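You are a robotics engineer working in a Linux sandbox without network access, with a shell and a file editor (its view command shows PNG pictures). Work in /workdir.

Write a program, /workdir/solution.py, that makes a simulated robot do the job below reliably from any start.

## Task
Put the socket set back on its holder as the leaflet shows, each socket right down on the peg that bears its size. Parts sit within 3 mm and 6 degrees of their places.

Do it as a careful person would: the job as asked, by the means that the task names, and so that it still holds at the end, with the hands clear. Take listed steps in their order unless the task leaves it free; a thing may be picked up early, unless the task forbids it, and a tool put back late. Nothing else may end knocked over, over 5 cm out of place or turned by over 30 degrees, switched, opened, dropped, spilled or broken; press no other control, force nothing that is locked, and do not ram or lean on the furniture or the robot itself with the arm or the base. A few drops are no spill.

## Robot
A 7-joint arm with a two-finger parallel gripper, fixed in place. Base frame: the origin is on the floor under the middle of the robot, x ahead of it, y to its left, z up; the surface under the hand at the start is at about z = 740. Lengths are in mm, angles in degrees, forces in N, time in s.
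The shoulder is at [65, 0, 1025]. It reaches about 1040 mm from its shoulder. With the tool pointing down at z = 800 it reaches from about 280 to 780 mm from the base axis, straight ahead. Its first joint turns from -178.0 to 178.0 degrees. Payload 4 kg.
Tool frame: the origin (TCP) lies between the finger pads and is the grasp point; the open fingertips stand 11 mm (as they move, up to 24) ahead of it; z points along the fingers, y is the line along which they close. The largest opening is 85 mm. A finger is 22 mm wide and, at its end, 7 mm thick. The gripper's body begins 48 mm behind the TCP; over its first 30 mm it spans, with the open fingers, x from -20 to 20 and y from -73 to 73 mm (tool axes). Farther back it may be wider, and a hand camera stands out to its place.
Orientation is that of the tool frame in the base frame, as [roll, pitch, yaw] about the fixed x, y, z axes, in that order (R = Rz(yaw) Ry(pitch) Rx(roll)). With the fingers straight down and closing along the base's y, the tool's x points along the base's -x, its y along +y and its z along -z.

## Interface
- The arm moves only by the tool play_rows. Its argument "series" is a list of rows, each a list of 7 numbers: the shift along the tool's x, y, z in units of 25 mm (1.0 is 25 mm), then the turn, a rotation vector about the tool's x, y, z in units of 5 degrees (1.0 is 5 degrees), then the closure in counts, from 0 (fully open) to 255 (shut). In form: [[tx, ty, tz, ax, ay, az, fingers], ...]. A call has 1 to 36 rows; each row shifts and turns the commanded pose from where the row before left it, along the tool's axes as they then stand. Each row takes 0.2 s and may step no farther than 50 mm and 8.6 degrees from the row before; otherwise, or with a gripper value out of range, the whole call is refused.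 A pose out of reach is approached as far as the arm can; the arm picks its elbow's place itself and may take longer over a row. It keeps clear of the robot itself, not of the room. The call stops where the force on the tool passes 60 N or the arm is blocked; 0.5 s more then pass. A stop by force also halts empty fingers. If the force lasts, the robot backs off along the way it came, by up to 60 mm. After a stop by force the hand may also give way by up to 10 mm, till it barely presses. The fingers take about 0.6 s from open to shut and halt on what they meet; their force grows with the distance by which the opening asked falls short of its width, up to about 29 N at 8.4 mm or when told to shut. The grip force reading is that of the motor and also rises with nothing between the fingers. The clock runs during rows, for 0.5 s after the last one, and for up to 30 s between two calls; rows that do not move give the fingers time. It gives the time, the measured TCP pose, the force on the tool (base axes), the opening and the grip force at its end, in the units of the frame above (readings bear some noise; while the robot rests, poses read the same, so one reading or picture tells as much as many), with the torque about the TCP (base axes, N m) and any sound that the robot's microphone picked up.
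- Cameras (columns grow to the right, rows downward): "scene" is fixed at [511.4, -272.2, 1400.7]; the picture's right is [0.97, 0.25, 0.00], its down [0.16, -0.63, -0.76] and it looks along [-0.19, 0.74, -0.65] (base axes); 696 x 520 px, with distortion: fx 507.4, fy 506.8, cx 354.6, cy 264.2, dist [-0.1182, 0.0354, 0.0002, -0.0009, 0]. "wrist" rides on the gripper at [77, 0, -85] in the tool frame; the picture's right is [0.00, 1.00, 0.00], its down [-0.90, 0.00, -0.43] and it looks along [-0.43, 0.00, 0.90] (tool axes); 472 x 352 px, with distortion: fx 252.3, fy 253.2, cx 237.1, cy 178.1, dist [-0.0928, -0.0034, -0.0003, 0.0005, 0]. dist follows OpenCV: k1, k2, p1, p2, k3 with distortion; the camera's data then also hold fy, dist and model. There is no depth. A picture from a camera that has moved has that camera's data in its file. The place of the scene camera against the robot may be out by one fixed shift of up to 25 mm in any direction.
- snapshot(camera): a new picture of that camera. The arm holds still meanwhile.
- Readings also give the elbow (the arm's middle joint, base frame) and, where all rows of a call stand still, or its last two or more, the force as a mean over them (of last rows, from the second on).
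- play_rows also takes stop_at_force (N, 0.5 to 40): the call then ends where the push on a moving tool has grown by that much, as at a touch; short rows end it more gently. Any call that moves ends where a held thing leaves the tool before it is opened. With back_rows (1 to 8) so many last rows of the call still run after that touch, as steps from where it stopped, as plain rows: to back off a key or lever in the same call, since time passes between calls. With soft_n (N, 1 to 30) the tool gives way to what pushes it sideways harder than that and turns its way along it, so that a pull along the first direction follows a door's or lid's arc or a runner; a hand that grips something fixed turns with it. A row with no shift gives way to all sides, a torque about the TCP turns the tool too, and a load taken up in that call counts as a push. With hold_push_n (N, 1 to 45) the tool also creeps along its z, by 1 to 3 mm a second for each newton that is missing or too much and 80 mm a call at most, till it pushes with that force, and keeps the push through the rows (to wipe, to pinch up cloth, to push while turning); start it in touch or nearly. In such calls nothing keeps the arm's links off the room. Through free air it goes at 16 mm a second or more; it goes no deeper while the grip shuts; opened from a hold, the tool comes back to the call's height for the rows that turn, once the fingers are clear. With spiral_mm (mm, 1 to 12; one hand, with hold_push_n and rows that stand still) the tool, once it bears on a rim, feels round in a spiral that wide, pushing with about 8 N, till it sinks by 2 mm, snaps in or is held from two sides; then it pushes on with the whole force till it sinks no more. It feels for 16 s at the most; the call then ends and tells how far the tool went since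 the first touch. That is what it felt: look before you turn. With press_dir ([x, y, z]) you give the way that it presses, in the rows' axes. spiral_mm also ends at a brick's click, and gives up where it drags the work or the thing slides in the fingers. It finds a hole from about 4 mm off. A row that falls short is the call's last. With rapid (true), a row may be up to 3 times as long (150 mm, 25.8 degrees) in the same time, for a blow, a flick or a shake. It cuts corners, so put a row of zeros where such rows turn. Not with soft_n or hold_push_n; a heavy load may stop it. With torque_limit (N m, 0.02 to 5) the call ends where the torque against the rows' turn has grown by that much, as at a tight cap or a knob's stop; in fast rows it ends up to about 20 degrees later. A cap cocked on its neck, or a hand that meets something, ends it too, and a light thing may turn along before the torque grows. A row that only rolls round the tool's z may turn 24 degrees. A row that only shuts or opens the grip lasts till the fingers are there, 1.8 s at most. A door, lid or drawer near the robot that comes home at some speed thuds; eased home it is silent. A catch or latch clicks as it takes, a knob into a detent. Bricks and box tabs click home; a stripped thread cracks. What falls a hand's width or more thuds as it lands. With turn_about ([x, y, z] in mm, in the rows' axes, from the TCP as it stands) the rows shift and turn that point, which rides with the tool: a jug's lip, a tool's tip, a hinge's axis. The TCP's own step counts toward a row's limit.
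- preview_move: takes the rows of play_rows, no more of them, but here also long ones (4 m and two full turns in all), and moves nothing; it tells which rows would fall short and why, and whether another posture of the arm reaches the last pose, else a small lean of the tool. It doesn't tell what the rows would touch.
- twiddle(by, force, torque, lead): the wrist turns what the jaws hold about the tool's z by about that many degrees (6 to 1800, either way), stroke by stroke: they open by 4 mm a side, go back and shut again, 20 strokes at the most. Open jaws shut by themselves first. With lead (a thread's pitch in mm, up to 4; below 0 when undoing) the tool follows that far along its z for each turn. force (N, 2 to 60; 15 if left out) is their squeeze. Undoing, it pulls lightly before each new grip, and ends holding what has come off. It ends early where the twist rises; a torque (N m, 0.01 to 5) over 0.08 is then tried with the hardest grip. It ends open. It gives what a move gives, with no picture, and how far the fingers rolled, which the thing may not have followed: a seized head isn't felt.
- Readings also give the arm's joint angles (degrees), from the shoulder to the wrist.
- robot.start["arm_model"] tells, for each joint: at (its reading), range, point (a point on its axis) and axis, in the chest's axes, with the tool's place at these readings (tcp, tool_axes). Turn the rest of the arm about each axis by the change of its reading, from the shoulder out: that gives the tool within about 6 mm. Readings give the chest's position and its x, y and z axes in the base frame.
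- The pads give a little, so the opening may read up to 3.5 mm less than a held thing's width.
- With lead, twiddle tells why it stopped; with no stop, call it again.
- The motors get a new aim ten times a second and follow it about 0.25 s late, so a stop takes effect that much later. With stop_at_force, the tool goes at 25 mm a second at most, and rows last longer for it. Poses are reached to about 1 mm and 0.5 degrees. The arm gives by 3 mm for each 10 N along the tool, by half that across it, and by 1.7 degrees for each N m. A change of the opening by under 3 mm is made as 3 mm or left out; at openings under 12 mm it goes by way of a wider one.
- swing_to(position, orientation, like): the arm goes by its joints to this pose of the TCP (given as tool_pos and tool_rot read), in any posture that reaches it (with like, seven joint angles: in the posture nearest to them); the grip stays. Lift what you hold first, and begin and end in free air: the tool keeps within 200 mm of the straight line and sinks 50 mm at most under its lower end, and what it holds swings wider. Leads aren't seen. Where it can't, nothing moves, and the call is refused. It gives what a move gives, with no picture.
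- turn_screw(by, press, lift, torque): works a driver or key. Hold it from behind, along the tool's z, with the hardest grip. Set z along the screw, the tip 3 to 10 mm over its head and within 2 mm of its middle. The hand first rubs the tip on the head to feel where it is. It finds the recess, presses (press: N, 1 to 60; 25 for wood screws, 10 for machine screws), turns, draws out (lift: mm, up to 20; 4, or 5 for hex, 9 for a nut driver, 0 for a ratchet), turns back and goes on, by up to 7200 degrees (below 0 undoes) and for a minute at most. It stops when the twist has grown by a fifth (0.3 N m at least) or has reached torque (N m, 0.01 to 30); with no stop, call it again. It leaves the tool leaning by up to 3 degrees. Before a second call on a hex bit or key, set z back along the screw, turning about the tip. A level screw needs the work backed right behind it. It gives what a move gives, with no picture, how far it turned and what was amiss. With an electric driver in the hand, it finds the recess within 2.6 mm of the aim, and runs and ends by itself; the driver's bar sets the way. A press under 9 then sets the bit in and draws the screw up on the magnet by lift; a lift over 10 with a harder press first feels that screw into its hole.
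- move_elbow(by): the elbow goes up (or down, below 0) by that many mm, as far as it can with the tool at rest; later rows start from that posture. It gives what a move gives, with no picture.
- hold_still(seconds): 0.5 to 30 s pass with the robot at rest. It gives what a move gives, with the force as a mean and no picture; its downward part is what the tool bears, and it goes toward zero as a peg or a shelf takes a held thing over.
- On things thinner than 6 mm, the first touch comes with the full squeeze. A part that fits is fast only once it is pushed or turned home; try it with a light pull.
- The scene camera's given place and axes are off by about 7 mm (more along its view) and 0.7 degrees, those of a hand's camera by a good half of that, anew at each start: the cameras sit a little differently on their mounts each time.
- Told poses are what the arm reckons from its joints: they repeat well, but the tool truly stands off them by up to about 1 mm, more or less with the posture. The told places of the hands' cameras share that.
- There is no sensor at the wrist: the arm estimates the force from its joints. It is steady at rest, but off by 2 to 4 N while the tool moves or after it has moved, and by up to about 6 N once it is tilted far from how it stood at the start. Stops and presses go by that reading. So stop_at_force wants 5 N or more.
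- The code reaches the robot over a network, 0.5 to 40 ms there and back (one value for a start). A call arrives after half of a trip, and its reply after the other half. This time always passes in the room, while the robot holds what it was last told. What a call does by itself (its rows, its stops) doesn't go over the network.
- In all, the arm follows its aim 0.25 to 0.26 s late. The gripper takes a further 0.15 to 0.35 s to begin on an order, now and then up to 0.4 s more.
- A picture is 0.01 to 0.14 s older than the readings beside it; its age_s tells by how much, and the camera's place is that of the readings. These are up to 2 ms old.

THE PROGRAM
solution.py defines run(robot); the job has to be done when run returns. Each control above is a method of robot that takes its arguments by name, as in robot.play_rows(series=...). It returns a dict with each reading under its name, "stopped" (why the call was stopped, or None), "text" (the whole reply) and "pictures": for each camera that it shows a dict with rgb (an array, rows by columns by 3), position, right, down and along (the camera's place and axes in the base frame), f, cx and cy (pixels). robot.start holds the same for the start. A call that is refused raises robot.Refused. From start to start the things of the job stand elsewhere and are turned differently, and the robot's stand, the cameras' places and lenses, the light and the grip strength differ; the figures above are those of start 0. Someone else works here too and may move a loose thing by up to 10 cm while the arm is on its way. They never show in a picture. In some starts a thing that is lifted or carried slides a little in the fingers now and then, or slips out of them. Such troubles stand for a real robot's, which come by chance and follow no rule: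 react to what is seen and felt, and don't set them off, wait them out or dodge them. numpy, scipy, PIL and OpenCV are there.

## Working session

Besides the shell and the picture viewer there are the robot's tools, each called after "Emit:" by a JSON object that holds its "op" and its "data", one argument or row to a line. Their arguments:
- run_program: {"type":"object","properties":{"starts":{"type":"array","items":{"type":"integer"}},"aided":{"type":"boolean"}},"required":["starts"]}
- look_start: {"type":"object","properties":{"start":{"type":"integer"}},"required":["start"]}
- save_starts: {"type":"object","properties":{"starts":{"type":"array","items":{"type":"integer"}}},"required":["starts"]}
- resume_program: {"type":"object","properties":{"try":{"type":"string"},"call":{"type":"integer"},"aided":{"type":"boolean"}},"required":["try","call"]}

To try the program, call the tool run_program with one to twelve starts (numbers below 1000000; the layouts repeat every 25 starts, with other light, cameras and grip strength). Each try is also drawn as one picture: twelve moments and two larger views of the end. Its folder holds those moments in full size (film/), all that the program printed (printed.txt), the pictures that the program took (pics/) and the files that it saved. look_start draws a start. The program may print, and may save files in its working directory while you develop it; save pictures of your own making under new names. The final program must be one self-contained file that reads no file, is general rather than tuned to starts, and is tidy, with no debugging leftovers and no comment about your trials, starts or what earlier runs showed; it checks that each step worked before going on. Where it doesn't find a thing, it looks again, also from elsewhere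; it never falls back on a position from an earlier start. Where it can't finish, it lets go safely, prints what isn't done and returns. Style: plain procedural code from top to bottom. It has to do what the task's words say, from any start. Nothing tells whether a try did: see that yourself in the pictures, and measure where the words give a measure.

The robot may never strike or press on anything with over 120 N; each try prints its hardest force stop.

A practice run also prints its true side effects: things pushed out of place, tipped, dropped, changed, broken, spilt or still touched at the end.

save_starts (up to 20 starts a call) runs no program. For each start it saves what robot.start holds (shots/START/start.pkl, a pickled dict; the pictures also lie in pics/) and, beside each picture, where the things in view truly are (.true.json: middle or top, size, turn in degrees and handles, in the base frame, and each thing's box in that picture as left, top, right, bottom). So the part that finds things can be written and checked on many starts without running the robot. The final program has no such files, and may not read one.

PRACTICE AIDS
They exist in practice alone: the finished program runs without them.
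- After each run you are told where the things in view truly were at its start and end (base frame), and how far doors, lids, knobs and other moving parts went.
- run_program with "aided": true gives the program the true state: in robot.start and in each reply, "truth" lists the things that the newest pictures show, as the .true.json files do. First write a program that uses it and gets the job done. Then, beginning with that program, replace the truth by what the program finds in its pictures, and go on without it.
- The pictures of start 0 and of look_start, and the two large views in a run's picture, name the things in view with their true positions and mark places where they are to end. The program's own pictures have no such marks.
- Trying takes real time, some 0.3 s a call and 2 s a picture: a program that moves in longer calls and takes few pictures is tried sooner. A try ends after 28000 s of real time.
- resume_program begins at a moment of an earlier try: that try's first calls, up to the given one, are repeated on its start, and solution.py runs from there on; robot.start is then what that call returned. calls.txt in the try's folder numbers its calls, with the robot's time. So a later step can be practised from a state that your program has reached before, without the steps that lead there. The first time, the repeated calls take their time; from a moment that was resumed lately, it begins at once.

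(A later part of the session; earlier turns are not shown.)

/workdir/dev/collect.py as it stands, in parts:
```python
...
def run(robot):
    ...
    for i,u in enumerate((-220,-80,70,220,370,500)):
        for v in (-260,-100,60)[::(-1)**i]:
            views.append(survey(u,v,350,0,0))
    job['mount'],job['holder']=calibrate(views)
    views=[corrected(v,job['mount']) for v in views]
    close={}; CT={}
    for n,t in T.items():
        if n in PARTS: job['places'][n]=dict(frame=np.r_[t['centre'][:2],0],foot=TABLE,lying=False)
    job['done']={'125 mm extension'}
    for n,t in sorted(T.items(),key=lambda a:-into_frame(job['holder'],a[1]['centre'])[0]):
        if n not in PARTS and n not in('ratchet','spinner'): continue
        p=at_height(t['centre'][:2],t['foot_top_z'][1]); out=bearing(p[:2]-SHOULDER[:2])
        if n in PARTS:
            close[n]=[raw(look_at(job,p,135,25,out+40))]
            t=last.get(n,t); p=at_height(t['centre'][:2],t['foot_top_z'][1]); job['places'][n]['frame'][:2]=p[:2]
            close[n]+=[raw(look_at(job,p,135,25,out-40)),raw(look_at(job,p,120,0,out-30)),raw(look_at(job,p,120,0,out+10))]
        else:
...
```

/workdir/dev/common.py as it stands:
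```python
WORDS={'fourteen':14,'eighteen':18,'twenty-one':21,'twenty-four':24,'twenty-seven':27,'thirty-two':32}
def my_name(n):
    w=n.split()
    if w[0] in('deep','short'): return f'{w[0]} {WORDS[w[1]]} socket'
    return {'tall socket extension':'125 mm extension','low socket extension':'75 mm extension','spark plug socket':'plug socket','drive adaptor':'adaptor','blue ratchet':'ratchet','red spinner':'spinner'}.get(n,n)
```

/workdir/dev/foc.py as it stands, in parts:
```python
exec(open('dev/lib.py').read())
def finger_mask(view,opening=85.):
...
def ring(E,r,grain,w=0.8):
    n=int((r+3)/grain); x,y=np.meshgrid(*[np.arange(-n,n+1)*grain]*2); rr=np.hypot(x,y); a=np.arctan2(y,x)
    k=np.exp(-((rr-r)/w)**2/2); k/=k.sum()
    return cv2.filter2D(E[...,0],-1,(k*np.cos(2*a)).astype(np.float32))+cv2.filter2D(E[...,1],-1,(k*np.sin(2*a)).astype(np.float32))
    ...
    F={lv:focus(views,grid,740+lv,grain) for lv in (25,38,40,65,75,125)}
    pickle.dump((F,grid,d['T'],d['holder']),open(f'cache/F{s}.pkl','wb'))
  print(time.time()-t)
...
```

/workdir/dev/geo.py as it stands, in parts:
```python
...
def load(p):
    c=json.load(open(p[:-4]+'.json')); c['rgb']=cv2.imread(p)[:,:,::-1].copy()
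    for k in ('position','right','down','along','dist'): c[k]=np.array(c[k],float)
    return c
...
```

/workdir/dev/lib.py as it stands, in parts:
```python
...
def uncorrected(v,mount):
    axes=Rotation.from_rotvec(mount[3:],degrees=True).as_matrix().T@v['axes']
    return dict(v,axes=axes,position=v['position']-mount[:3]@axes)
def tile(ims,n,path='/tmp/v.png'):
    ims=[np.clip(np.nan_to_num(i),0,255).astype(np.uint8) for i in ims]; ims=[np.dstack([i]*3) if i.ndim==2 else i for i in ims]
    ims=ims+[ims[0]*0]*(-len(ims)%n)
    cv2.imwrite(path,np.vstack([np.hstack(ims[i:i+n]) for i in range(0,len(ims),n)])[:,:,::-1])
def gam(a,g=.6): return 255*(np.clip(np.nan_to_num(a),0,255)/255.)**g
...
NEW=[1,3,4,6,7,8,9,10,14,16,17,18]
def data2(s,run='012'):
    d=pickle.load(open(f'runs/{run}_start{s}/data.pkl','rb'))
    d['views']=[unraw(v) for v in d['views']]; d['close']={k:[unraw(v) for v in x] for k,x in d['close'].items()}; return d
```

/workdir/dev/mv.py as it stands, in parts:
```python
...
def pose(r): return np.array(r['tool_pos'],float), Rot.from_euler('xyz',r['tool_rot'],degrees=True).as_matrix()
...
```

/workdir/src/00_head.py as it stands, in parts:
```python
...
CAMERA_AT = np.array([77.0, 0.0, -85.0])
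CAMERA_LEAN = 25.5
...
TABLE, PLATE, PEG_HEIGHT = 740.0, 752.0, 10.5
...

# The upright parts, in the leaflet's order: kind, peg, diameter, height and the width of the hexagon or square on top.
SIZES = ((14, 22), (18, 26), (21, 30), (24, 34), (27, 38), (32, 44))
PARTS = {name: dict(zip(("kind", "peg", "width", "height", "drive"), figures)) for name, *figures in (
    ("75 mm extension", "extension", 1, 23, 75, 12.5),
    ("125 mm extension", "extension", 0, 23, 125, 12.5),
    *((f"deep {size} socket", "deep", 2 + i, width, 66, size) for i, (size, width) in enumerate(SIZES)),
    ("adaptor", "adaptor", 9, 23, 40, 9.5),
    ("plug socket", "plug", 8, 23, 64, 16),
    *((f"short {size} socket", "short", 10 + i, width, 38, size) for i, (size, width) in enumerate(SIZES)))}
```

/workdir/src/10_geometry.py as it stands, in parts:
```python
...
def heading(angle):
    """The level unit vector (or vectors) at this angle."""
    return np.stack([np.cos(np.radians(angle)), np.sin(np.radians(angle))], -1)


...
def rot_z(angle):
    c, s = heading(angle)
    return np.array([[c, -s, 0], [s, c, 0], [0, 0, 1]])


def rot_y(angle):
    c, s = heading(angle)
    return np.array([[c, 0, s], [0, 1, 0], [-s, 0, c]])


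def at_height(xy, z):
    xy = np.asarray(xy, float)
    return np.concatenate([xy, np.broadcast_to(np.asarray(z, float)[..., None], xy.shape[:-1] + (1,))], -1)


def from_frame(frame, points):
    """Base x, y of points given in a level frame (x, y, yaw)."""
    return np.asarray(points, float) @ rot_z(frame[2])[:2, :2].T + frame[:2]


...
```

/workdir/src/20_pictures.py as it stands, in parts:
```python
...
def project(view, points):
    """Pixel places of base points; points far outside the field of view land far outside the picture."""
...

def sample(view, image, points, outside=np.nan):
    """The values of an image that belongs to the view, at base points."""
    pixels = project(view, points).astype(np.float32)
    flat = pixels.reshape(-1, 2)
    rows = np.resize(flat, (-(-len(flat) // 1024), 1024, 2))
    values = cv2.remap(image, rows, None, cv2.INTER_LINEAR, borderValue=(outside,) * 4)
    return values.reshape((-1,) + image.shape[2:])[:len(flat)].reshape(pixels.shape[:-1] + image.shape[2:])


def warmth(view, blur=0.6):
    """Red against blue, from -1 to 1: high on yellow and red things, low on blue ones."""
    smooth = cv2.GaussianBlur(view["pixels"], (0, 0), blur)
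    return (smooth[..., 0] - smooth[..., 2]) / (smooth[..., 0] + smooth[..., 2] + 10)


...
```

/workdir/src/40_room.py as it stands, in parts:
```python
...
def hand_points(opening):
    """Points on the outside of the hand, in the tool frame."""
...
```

View /tmp/v.png

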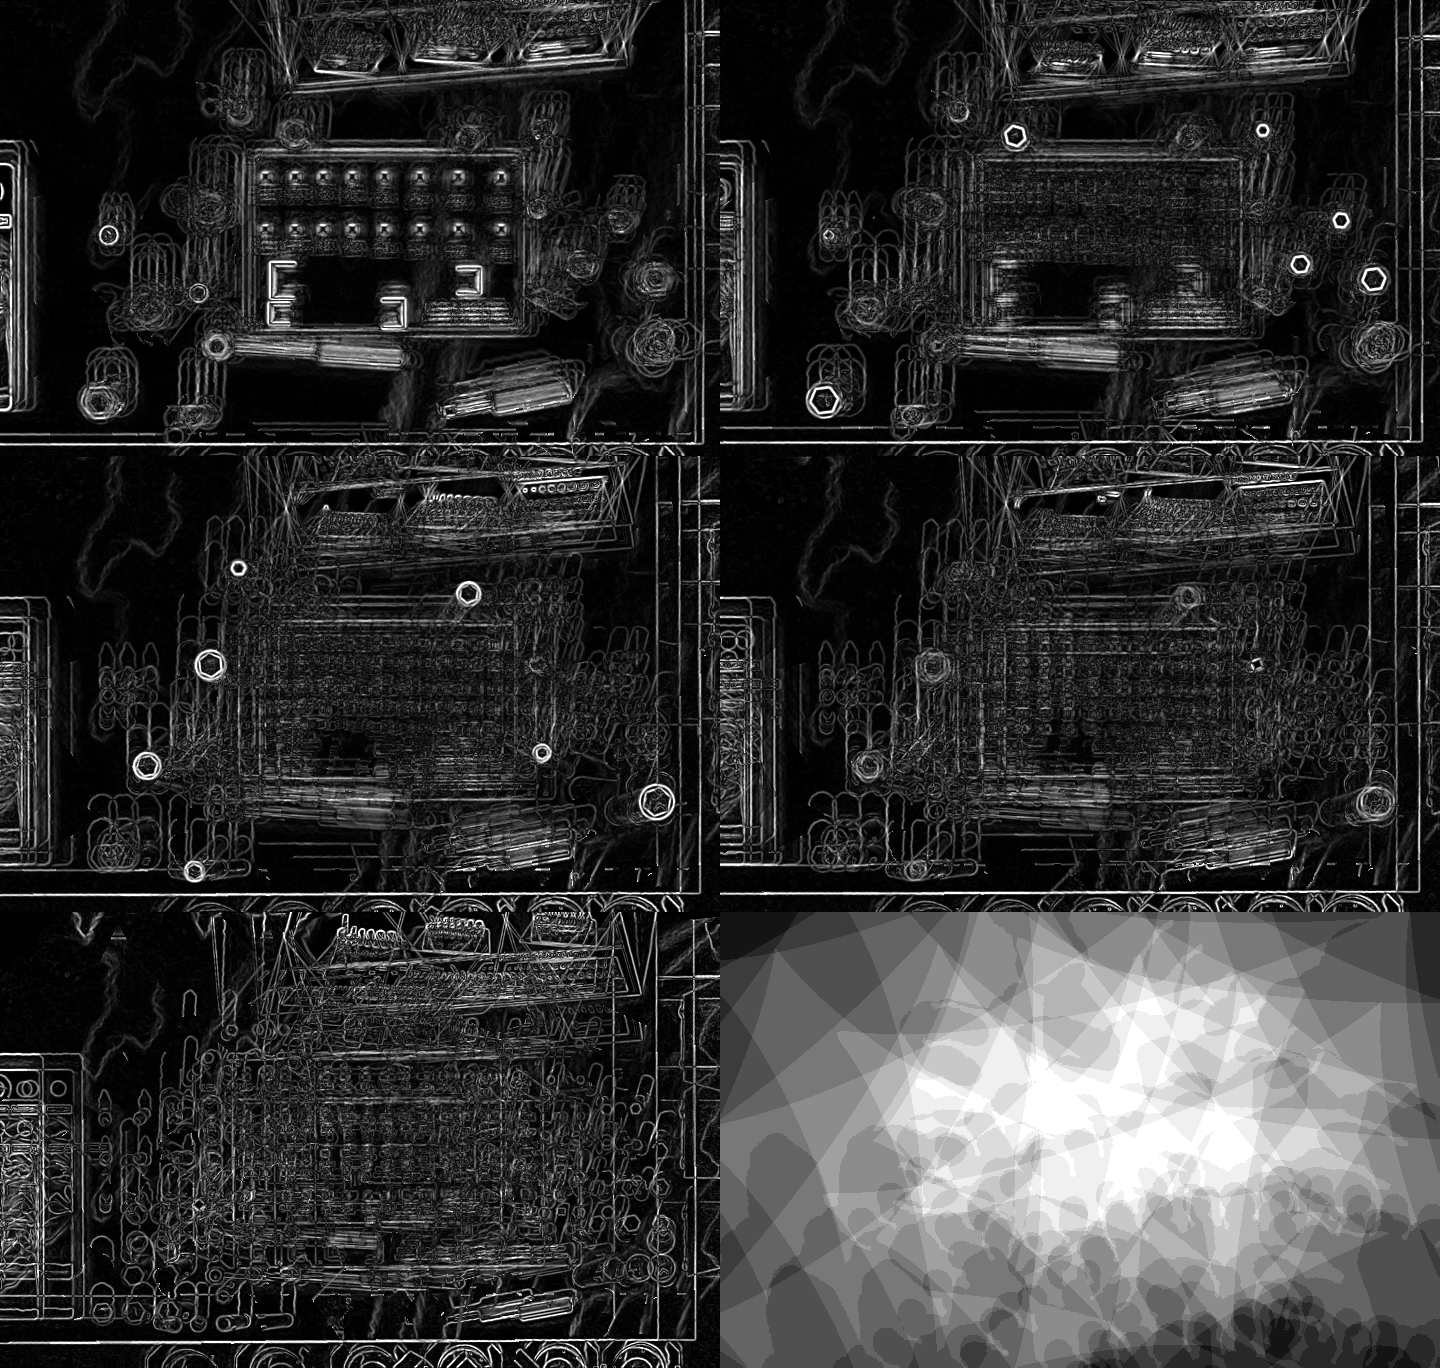

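```bash
cd /workdir && cat > /tmp/a.py <<'EOF'
__name__='x'
exec(open('dev/foc.py').read())
grain=1.25
def dense(F,n):
    p=PARTS[n]; k=p['kind']
    if k=='extension': return (ring(F[p['height']][0],6.8,grain)+ring(F[25][0],10.8,grain)+ring(F[25][0],8,grain))/3
    if k=='adaptor': return (ring(F[40][0],5.3,grain)+ring(F[25][0],11.3,grain))/2
    E=F[38 if k=='short' else 65][0]
    return (ring(E,p['width']/2,grain)+ring(E,p['drive']*.525,grain))/2
out={n:[] for n in PARTS}
for s in NEW:
    F,grid,T,H=pickle.load(open(f'cache/F{s}.pkl','rb'))
    for n in PARTS:
        S=dense(F,n); dist=np.linalg.norm(grid-T[n]['centre'][:2],axis=2)
        true=S[dist<4].max(); S2=np.where(dist>10,S,0); j=np.unravel_index(S2.argmax(),S.shape)
        other=[m for m in PARTS if np.linalg.norm(grid[j]-T[m]['centre'][:2])<15]
        out[n].append(f"{true:.2f}/{S2[j]:.2f}{'*' if other else ' '}")
for n in PARTS: print(f'{n[:9]:9}',' '.join(x.replace('0.','.') for x in out[n]))
EOF
python /tmp/a.py
```

```text
75 mm ext .50/.38  .29/.38  .33/.37  .39/.34  .35/.34  .35/.39  .25/.35  .40/.37  .37/.37  .41/.39  .42/.39  .36/.38 
125 mm ex .39/.37  .41/.39  .27/.37  .47/.35* .42/.41* .35/.38  .36/.31  .41/.39  .31/.37* .40/.34  .36/.37  .42/.37 
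deep 14 s .85/.75* .83/.78* .77/.75* .77/.77* .79/.84* .83/.75* .80/.77* .81/.73* .78/.76* .83/.73* .81/.81* .86/.73*
deep 18 s .84/.82* .82/.79* .74/.86* .75/.82* .85/.72* .75/.84* .80/.77* .84/.76* .77/.74* .72/.75* .80/.82* .80/.75*
deep 21 s .89/.78* .81/.84* .81/.85* .87/.77* .83/.78* .81/.77* .80/.82* .85/.74* .87/.68* .83/.73* .83/.79* .85/.75*
deep 24 s .82/.81* .77/.84* .79/.87* .82/.79* .82/.80* .75/.82* .79/.81* .86/.79* .81/.76* .75/.82* .79/.79* .88/.75*
deep 27 s .82/.66* .82/.63* .80/.69* .90/.60* .91/.64* .80/.61* .79/.62* .91/.68* .89/.66* .88/.62* .84/.65* .89/.67*
deep 32 s .85/.58* .76/.55* .74/.53* .79/.56* .92/.60* .74/.50* .78/.52* .94/.58* .92/.56* .79/.56* .83/.56* .84/.57*
adaptor   .76/.57* .69/.62* .56/.52* .59/.57* .65/.56* .65/.54* .60/.57* .76/.51* .68/.59* .65/.55* .62/.56* .72/.50*
plug sock .67/.85* .65/.90* .62/.79* .67/.79* .79/.86* .61/.81* .61/.88* .64/.87* .68/.71* .63/.80* .71/.83* .68/.83*
short 14  .64/.76* .61/.82* .52/.83* .71/.79* .72/.76* .58/.89* .61/.84* .65/.76* .70/.77* .62/.75* .63/.83* .68/.79*
short 18  .64/.78* .59/.82* .52/.89* .67/.78* .64/.78* .67/.83* .61/.85* .68/.77* .76/.75* .64/.82* .57/.80* .71/.84*
short 21  .63/.81* .65/.79* .60/.82* .80/.81* .68/.74* .60/.85* .69/.78* .71/.81* .69/.76* .65/.82* .59/.85* .74/.75*
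short 24  .73/.74* .61/.85* .59/.73* .71/.72* .67/.74* .66/.72* .59/.76* .72/.75* .75/.77* .71/.77* .68/.76* .75/.74*
short 27  .68/.70* .70/.71* .56/.76* .67/.63* .74/.70* .59/.74* .62/.73* .74/.67* .80/.66* .76/.67* .68/.68* .70/.69*
short 32  .76/.41* .70/.41* .64/.37* .71/.36* .80/.40* .67/.36* .70/.35* .75/.44* .82/.43* .75/.46* .73/.40* .81/.38*
```

```bash
cd /workdir && python - <<'EOF'
s=open('src/00_head.py').read()
i=s.index('# The upright parts')
s=s[:i]+'''# The upright parts, in the leaflet's order: kind, peg, diameter, height and the width of the hexagon or square on top.
SIZES = ((14, 22), (18, 26), (21, 30), (24, 34), (27, 38), (32, 44))
PARTS = {name: dict(zip(("kind", "peg", "width", "height", "drive"), figures)) for name, *figures in (
    ("75 mm extension", "extension", 1, 23, 75, 12.5),
    ("125 mm extension", "extension", 0, 23, 125, 12.5),
    *((f"deep {size} socket", "deep", 2 + i, width, 66, size) for i, (size, width) in enumerate(SIZES)),
    ("adaptor", "adaptor", 9, 23, 40, 9.5),
    ("plug socket", "plug", 8, 23, 64, 16),
    *((f"short {size} socket", "short", 10 + i, width, 38, size) for i, (size, width) in enumerate(SIZES)))}

# The two tools with handles lie along their x, handle last. Rods: one end, the other end and the radius.
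TOOLS = {
    "ratchet": dict(rods=[((-110, 0, 2), (-110, 0, 22), 17), ((-93, 0, 12), (17, 0, 12), 7),
                          ((17, 0, 12), (126.5, 0, 12), 12)]),
    "spinner": dict(rods=[((-81, 0, 13.5), (-17, 0, 13.5), 7), ((-17, 0, 13.5), (81, 0, 13.5), 13.5)])}
'''
open('src/00_head.py','w').write(s)
EOF
cat > src/35_shapes.py <<'EOF'


# ---------------------------------------------------------------- the things' shapes, laid over pictures

@functools.cache
def rods(name):
    """A thing as round rods in its own frame, which begins at the middle of its foot: (end, other end, radius)."""
    if name in TOOLS:
        return [(np.array(a, float), np.array(b, float), radius) for a, b, radius in TOOLS[name]["rods"]]
    height, radius = PARTS[name]["height"], PARTS[name]["width"] / 2
    steps = {"extension": [(0, 26, radius), (26, height - 14, 8)],
             "adaptor": [(0, 24, radius), (24, 29, 8.5)]}.get(PARTS[name]["kind"], [(0, height, radius)])
    return [(np.array([0.0, 0, low]), np.array([0.0, 0, high]), radius) for low, high, radius in steps]


def unit(vectors):
    return vectors / np.maximum(np.linalg.norm(vectors, axis=-1, keepdims=True), 1e-9)


def round_contour(name, eye):
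    """Points and directions along the edges of a thing's rods that show from an eye; all in the thing's frame."""
    points, directions = [], []
    for a, b, radius in rods(name):
        axis = unit(b - a)
        across = np.cross(axis, eye - a)
        side = unit(across + [0, 1e-6, 0])
        normals = heading(np.linspace(0, 360, int(radius * 1.6) + 8, endpoint=False)) @ [side, np.cross(axis, side)]
        for end, facing in ((a, -axis), (b, axis)):
            shows = (facing @ (eye - end) > 0) | (normals @ (eye - end) > radius)
            points.append(end + radius * normals[shows])
            directions.append(np.cross(axis, normals[shows]))
        count = int(np.linalg.norm(b - a) * np.linalg.norm(across) / np.linalg.norm(eye - a) / 4)
        if count and np.linalg.norm(across) > 1.2 * radius:
            lean = radius / np.linalg.norm(across)
            for way in (-1, 1):
                offset = radius * (way * side * np.sqrt(1 - lean ** 2) + lean * np.cross(side, axis))
                points.append(np.linspace(a, b, count + 2)[1:-1] + offset)
                directions.append(np.tile(axis, (count, 1)))
    points, directions = np.concatenate(points), np.concatenate(directions)
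    rays = points + np.array([2, 5, 9, 14, 20, 30, 45, 70])[:, None, None] * unit(eye - points)
    hidden = np.zeros(len(points), bool)
    for a, b, radius in rods(name):
        along = (rays - a) @ unit(b - a)
        within = np.linalg.norm(np.cross(rays - a, unit(b - a)), axis=2) < radius - 0.5
        hidden |= (within & (along > 0.2) & (along < np.linalg.norm(b - a) - 0.2)).any(0)
    return points[~hidden], directions[~hidden]


def polygon(sides, width, height, per_side=6):
    """Points and directions along a level hexagon (a corner on x) or square (a side across x)."""
    normals = heading(np.repeat(90 + 360 / sides * np.arange(sides), per_side))
    directions = normals @ [[0, 1], [-1, 0]]
    along = np.tile(np.linspace(-0.8, 0.8, per_side), sides)[:, None] * np.tan(np.pi / sides)
    return at_height(width / 2 * (normals + along * directions), height), at_height(directions, 0)


def drive_contour(name):
    """The hexagon or the square on top of a part."""
    if name in TOOLS:
        return np.zeros((0, 3)), np.zeros((0, 3))
    part = PARTS[name]
    return polygon(4 if part["kind"] in ("extension", "adaptor") else 6, part["drive"], part["height"])


def edge_strength(view, points, directions):
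    """How clearly the picture has an edge at each point that runs in its direction; NaN where it shows none of it."""
    pixels = project(view, points)
    dx, dy = np.moveaxis(unit(project(view, points + directions) - pixels), -1, 0)
    edges = pick(view["edges"], pixels)
    return edges[..., 0] * (dy * dy - dx * dx) - edges[..., 1] * 2 * dx * dy


def match(views, name, pose, trials):
    """How well the edges in the views follow a thing's contour, for each trial.

    A trial changes the pose by a shift and a turn (base axes) and spins the hexagon or square alone.
    """
    turns = Rotation.from_rotvec(trials[:, 3:6], degrees=True).as_matrix() @ pose[1]
    spins = turns @ Rotation.from_euler("z", trials[:, 6:], degrees=True).as_matrix()
    positions = (pose[0] + trials[:, :3])[:, None]
    total, count = np.zeros(len(trials)), np.zeros(len(trials))
    for view in views:
        eye = (view["position"] - pose[0]) @ pose[1]
        for (points, directions), rotations in ((round_contour(name, eye), turns), (drive_contour(name), spins)):
            if len(points):
                strength = edge_strength(view, points @ rotations.mT + positions, directions @ rotations.mT)
                total += np.nansum(strength, 1)
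                count += np.isfinite(strength).sum(1)
    return total / (count + 10)


def changed(pose, trial):
    return pose[0] + trial[:3], Rotation.from_rotvec(trial[3:6], degrees=True).as_matrix() @ pose[1] @ rot_z(trial[6])


def search(views, name, pose, moves, steps):
    """The best pose on a grid, and its match: each of the moves is tried in so many steps, from -1 to 1 times."""
    shares = np.array(list(itertools.product(*(np.linspace(-1, 1, n) for n in np.broadcast_to(steps, len(moves))))))
    trials = shares @ np.array(moves, float)
    scores = match(views, name, pose, trials)
    return changed(pose, trials[scores.argmax()]), scores.max()
EOF
python - <<'EOF'
s=open('/workdir/src/20_pictures.py').read()
a=s.index('def sample'); b=s.index('def warmth')
s=s[:a]+'''def pick(image, pixels, outside=np.nan):
    """The values of an image at pixel places."""
    flat = pixels.astype(np.float32).reshape(-1, 2)
    rows = np.resize(flat, (-(-len(flat) // 1024), 1024, 2))
    values = cv2.remap(image, rows, None, cv2.INTER_LINEAR, borderValue=(outside,) * 4)
    return values.reshape((-1,) + image.shape[2:])[:len(flat)].reshape(pixels.shape[:-1] + image.shape[2:])


def sample(view, image, points, outside=np.nan):
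    """The values of an image that belongs to the view, at base points."""
    return pick(image, project(view, points), outside)


def edge_map(tones, reach, floor):
    """The edges of a colour image, each pixel as a vector at twice its edge's angle and about 1 long where sharp."""
    across, down = (np.nan_to_num(cv2.Sobel(tones, -1, *order, scale=1 / 8)) for order in ((1, 0), (0, 1)))
    xx, yy, xy = (cv2.transform(product, np.full((1, 3), 1 / 3))
                  for product in (across * across, down * down, across * down))
    return np.dstack([xx - yy, 2 * xy]) / (cv2.GaussianBlur(xx + yy, (0, 0), reach) + floor ** 2)[..., None]


def with_edges(view, opening):
    """Adds tones (on a log scale) and edges to a view of the hand's camera; both are NaN where the fingers are."""
    camera = dict(view, position=CAMERA_AT, axes=np.array([[0, 1, 0], [-1, 0, 0], [0, 0, 1]]) @ rot_y(CAMERA_LEAN))
    points = hand_points(round(opening))
    fingers = np.zeros(view["pixels"].shape[:2], np.uint8)
    for point in points[(points[:, 2] > -60) & (points[:, 0] < 30)]:
        cv2.circle(fingers, tuple(project(camera, point).astype(int).tolist()), 7 if point[2] > -25 else 16, 1, -1)
    tones = np.log(cv2.GaussianBlur(view["pixels"], (0, 0), 0.5) + 15)
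    edges = edge_map(tones, 1.8, 0.03)
    tones[fingers > 0] = edges[fingers > 0] = np.nan
    return dict(view, tones=tones, edges=edges)


'''+s[b:]
open('/workdir/src/20_pictures.py','w').write(s)
EOF
cat > /tmp/a.py <<'EOF'
exec(open('dev/lib.py').read())
def upright(xy,yaw=0,z=TABLE): return at_height(xy,z),rot_z(yaw)
def sees(views,p): return [v for v in views if np.isfinite(sample(v,v['tones'],p[None])).all()]
X,Y,S=np.eye(7)[[0,1,6]]
names=list(PARTS)
import multiprocessing as mp
def one(s):
    d=data2(s); views=[with_edges(v,85) for v in d['views']]; M=np.zeros((16,17))
    for i,n in enumerate(names):
        c=np.array(d['T'][n]['centre'][:2]); vs=sees(views,at_height(c,780))
        vs=sorted(vs,key=lambda v:np.linalg.norm(v['position'][:2]-c))[:8]
        for j,m in enumerate(names):
            p,sc=search(vs,m,upright(c),[X,Y,(37.5 if m.endswith(('sion','tor')) else 25)*S],[3,3,6]); M[i,j]=sc
    return M
t=time.time()
with mp.Pool(2) as P: Ms=np.array(P.map(one,NEW))
print(time.time()-t)
print((Ms.mean(0)[:,:16]*100).astype(int))
for i,n in enumerate(names):
    o=Ms[:,i,:16].copy(); o[:,i]=0
    print(f'{n[:9]:9}',' '.join(f'{a:.2f}/{b:.2f}'.replace('0.','.') for a,b in zip(Ms[:,i,i],o.max(1))))
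EOF
OMP_NUM_THREADS=1 python /tmp/a.py
```

```text
19.84945321083069
[[ 66  46  39  29  11   2   0   0  41  43  30  22  11   7   4   2]
 [ 51  77  22  10  -2  -5  -4  -3  41  24  28  17   6   1   0  -1]
 [ 48  39 102  56  29  13   5   0  37  87  46  26  12   6   4   2]
 [ 45  35  80  97  55  29  13   2  33  96  38  44  26  13   9   5]
 [ 36  24  51  90 100  52  30  10  27  62  27  42  45  24  13   7]
 [ 24  14  33  59  93 105  55  26  18  41  18  27  42  50  28  14]
 [ 15  10  19  42  61  88 105  37  16  26  11  17  25  39  47  20]
 [ 12  13   9  20  42  48  75 117  16  11  14  19  27  32  41  59]
 [ 51  48  38  18   7   5   4   3  73  34  56  26  14   9   7   4]
 [ 56  35  81  47  19   7   3   2  34  86  38  33  22  18  12   7]
 [ 25  25  22  14   5   3   4   3  44  24  81  35  15   8   5   2]
 [ 25  23  16  20  11   3   1   3  32  16  79  80  38  16   7   3]
 [ 23  22  12  16  21  12   5   4  30  13  62  85  82  42  18   8]
 [ 20  19  13  13  19  25  14   4  25  13  54  70  85  84  42  13]
 [ 22  21  13  18  16  21  29  13  25  17  32  62  68  80  85  31]
 [ 19  16  11  17  19  18  23  28  20  12  10  29  58  61  73  92]]
75 mm ext .88/.62 .58/.50 .58/.46 .68/.46 .74/.59 .67/.50 .48/.33 .79/.57 .60/.50 .58/.39 .73/.51 .61/.40
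125 mm ex .66/.41 .77/.52 .67/.38 .91/.62 .92/.60 .77/.51 .71/.50 .87/.61 .68/.45 .79/.49 .74/.51 .84/.58
deep 14 s 1.01/.86 .94/.84 .94/.87 .98/.90 1.06/.88 .94/.88 .99/.82 1.06/.91 1.22/.98 1.02/.87 1.04/.86 1.12/.89
deep 18 s 1.01/.93 .97/1.03 .85/.94 .95/.92 1.07/1.00 .92/1.00 .96/1.08 1.04/.98 .98/.83 .87/.88 1.00/.98 1.07/1.05
deep 21 s 1.08/.92 .96/.89 .91/.93 .99/.85 1.09/.92 .96/1.00 .85/.78 1.05/.90 1.11/.85 1.07/.92 1.02/1.02 .99/.84
deep 24 s 1.10/.97 .96/.98 .92/.98 1.14/.91 1.09/.94 .93/.88 1.02/.95 1.17/.92 1.15/.89 1.04/.99 .96/.89 1.18/.91
deep 27 s .94/.86 1.04/.92 .91/.96 1.19/.87 1.18/.87 .91/.86 .98/.91 1.14/.81 1.10/.90 1.12/.93 1.01/.91 1.14/.87
deep 32 s 1.38/.71 1.11/.83 1.01/.85 1.21/.76 1.25/.75 1.00/.73 1.01/.67 1.34/.77 1.33/.78 1.08/.72 1.18/.77 1.20/.65
adaptor   .82/.62 .71/.65 .57/.48 .73/.55 .77/.57 .72/.49 .67/.57 .80/.58 .77/.53 .72/.58 .70/.55 .79/.62
plug sock .87/.83 .82/.82 .72/.76 .94/.89 .99/.90 .67/.64 .76/.75 .95/.91 .97/.84 .80/.76 .84/.83 1.03/.85
short 14  .84/.48 .80/.50 .57/.34 .86/.46 .96/.47 .71/.47 .80/.50 .83/.34 1.00/.53 .76/.36 .77/.48 .90/.44
short 18  .79/.78 .71/.85 .62/.84 .86/.77 .95/.76 .80/.90 .74/.89 .80/.73 .83/.64 .77/.70 .74/.81 1.00/.82
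short 21  .85/.91 .67/.84 .64/.85 1.01/.75 .86/.81 .72/.86 .82/.91 .86/.83 1.01/.85 .76/.91 .82/.88 .93/.88
short 24  .96/.88 .73/.86 .71/.84 .82/.81 .98/.91 .82/.99 .76/.88 .99/.89 1.01/.79 .76/.84 .77/.81 .82/.75
short 27  .81/.73 .83/.93 .63/.73 .79/.74 1.02/.83 .71/.79 .70/.81 .97/.86 1.04/.80 1.02/.87 .80/.84 .97/.80
short 32  .99/.70 .83/.74 .69/.79 .96/.74 1.10/.71 .76/.73 .81/.72 .98/.68 1.06/.71 .91/.74 .94/.81 1.10/.81
```

```bash
cd /workdir && python - <<'EOF'
s=open('src/35_shapes.py').read()
a=s.index('    total, count = np.zeros(len(trials))'); b=s.index('def changed')
s=s[:a]+'''    total, count = np.zeros((2, 1 if name in TOOLS else 2, len(trials)))
    for view in views:
        contours = [(*round_contour(name, (view["position"] - pose[0]) @ pose[1]), turns)]
        if name in PARTS:
            contours.append((*drive_contour(name), spins))
        for i, (points, directions, rotations) in enumerate(contours):
            strength = edge_strength(view, points @ rotations.mT + positions, directions @ rotations.mT)
            total[i] += np.nansum(strength, 1)
            count[i] += np.isfinite(strength).sum(1)
    return np.exp(np.log(np.maximum(total / (count + 4) + 0.1, 0.02)).mean(0)) - 0.1


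'''+s[b:]
s=s.replace('''    if name in TOOLS:
        return np.zeros((0, 3)), np.zeros((0, 3))
    part = PARTS[name]''','''    part = PARTS[name]''')
open('src/35_shapes.py','w').write(s)
EOF
OMP_NUM_THREADS=1 python /tmp/a.py
```

```text
19.14430284500122
[[ 67  22  37  29  11   2   0   0  22  42  24  21  11   6   4   2]
 [ 27  72  19  10  -2  -5  -5  -4  19  22  23  17   6   1   0  -1]
 [ 33  19  99  58  25  11   5   0  24  83  33  25  12   6   4   2]
 [ 32  20  71  97  57  23  10   3  23  92  31  34  25  12   7   5]
 [ 29  14  40  84 102  55  25   9  19  59  24  33  34  23  14   7]
 [ 22  11  22  52  89 106  58  22  16  35  16  24  34  38  27  15]
 [ 15   9  14  25  55  87 108  39  11  18  10  15  21  29  34  21]
 [ 13  13   8  16  25  38  70 117  14   9  13  18  25  29  36  48]
 [ 25  24  22  15   7   5   4   3  68  22  52  26  14   9   7   4]
 [ 30  17  83  48  19   7   4   2  20  87  25  29  22  17  12   7]
 [ 14  15  14  11   5   4   5   4  48  16  79  35  15   7   5   2]
 [ 17  13  13  13   8   2   1   3  32  13  74  77  38  15   6   3]
 [ 17  16  11  14  16  10   5   4  25  11  61  77  82  43  17   8]
 [ 15  13  11  11  13  16  11   4  16  10  35  71  80  85  44  13]
 [ 17  15  12  16  15  18  23  12  17  16  21  47  69  75  88  33]
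 [ 16  13  11  14  18  17  21  23  15  11   8  18  34  59  76  98]]
75 mm ext .87/.46 .60/.46 .58/.40 .75/.39 .72/.46 .63/.47 .48/.33 .80/.57 .60/.45 .63/.33 .71/.47 .68/.36
125 mm ex .71/.23 .80/.34 .61/.19 .86/.34 .83/.31 .62/.27 .66/.29 .81/.35 .63/.24 .85/.23 .62/.27 .75/.30
deep 14 s .99/.80 .93/.84 .94/.88 .89/.85 1.00/.82 .93/.88 1.00/.82 1.02/.86 1.08/.84 .97/.79 1.01/.82 1.12/.86
deep 18 s 1.00/.86 .98/.99 .86/.88 .96/.93 1.08/.97 .94/.98 .97/1.05 1.04/.94 .93/.79 .88/.84 1.01/.93 1.05/1.00
deep 21 s 1.10/.87 .98/.79 .94/.90 1.03/.84 1.08/.85 .99/.96 .87/.72 1.04/.81 1.11/.79 1.08/.84 1.03/.93 1.00/.79
deep 24 s 1.09/.89 .97/.97 .94/.96 1.17/.90 1.08/.88 .95/.85 1.03/.91 1.16/.85 1.15/.86 1.05/.96 .98/.86 1.16/.86
deep 27 s .96/.82 1.06/.90 .96/.98 1.22/.89 1.22/.87 .95/.87 .99/.86 1.17/.79 1.11/.86 1.12/.89 1.05/.91 1.16/.83
deep 32 s 1.40/.68 1.12/.85 1.02/.82 1.17/.54 1.22/.69 .99/.69 1.02/.62 1.35/.75 1.36/.75 1.07/.67 1.17/.73 1.19/.62
adaptor   .77/.57 .65/.63 .59/.49 .66/.49 .67/.48 .74/.49 .64/.53 .74/.56 .79/.51 .62/.51 .65/.53 .68/.50
plug sock .87/.84 .82/.83 .73/.78 .96/.91 1.02/.93 .68/.65 .78/.77 .99/.95 .97/.86 .81/.77 .84/.84 1.06/.87
short 14  .81/.53 .80/.55 .55/.40 .81/.49 .92/.51 .70/.50 .80/.55 .79/.38 .98/.54 .74/.41 .74/.52 .87/.45
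short 18  .75/.74 .69/.73 .61/.75 .83/.76 .92/.73 .80/.87 .74/.86 .75/.73 .76/.63 .70/.66 .72/.70 1.00/.83
short 21  .84/.84 .66/.70 .65/.74 1.04/.74 .78/.68 .73/.79 .83/.86 .83/.75 1.02/.81 .74/.81 .83/.76 .93/.81
short 24  .99/.86 .75/.81 .74/.83 .80/.70 1.00/.88 .85/.95 .79/.85 1.02/.89 1.04/.79 .75/.73 .78/.72 .79/.67
short 27  .84/.68 .87/.90 .66/.71 .81/.67 1.06/.78 .73/.73 .72/.75 1.01/.85 1.08/.82 1.06/.87 .83/.76 1.00/.77
short 32  1.05/.73 .88/.77 .73/.78 1.03/.76 1.16/.74 .81/.75 .85/.74 1.04/.70 1.12/.74 .96/.76 1.00/.83 1.15/.82
```

```bash
cd /workdir && cat > /tmp/a.py <<'EOF'
exec(open('dev/lib.py').read())
ims=[]
for s in NEW[:12:2]:
    d=data2(s); views=[with_edges(v,85) for v in d['views']]
    g=3.
    U,V=np.meshgrid(np.arange(-450,650,g),np.arange(-400,300,g)); grid=from_frame(d['holder'],np.dstack([U,V]))
    st=np.array([sample(v,v['tones'],at_height(grid,740)) for v in views]); px=np.exp(st)-15
    w=(px[...,0]-px[...,2])/(px[...,0]+px[...,2]+1); br=px.mean(-1)
    ring=(abs(U-150)<330)&(abs(V+80)<170)&~((abs(U-152)<180)&(abs(V+80)<120))
    w0=np.nanmedian(w[:,ring]); b0=np.nanmedian(br[:,ring])
    tab=(abs(w-w0)<0.05)&(br>0.3*b0)
    n=np.isfinite(w).sum(0)
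    m=np.nanmean(px,0)
    plate=(abs(U-152)<150)&(abs(V+60)<80)
    bg=np.log(m[...,2]+5)-np.log(m[...,1]+5); rg=np.log(m[...,0]+5)-np.log(m[...,1]+5)
    print(s,round(w0,3),round(b0),np.nanmedian(bg[plate]).round(2),np.nanmedian(bg[ring]).round(2),np.nanpercentile(bg[(abs(V+230)<30)&(abs(U-150)<250)],[97]),np.nanmedian(rg[ring]).round(2),np.nanpercentile(rg[(abs(V+280)<50)&(abs(U-150)<250)],[98]))
    ims+=[gam(m)[::-1],(tab.sum(0)/np.maximum(n,1)*255)[::-1]]
tile(ims,4)
EOF
python /tmp/a.py 2>/dev/null
```

```text
1 0.105 106 0.13 -0.18 [0.42] 0.02 [0.92]
4 0.115 95 0.07 -0.24 [0.35] -0.02 [0.84]
7 0.084 93 0.16 -0.16 [0.44] 0.0 [0.93]
9 0.102 113 0.12 -0.19 [0.4] 0.01 [0.89]
14 0.133 107 0.11 -0.2 [0.36] 0.05 [0.93]
17 0.075 89 0.13 -0.18 [0.41] -0.04 [0.88]
```

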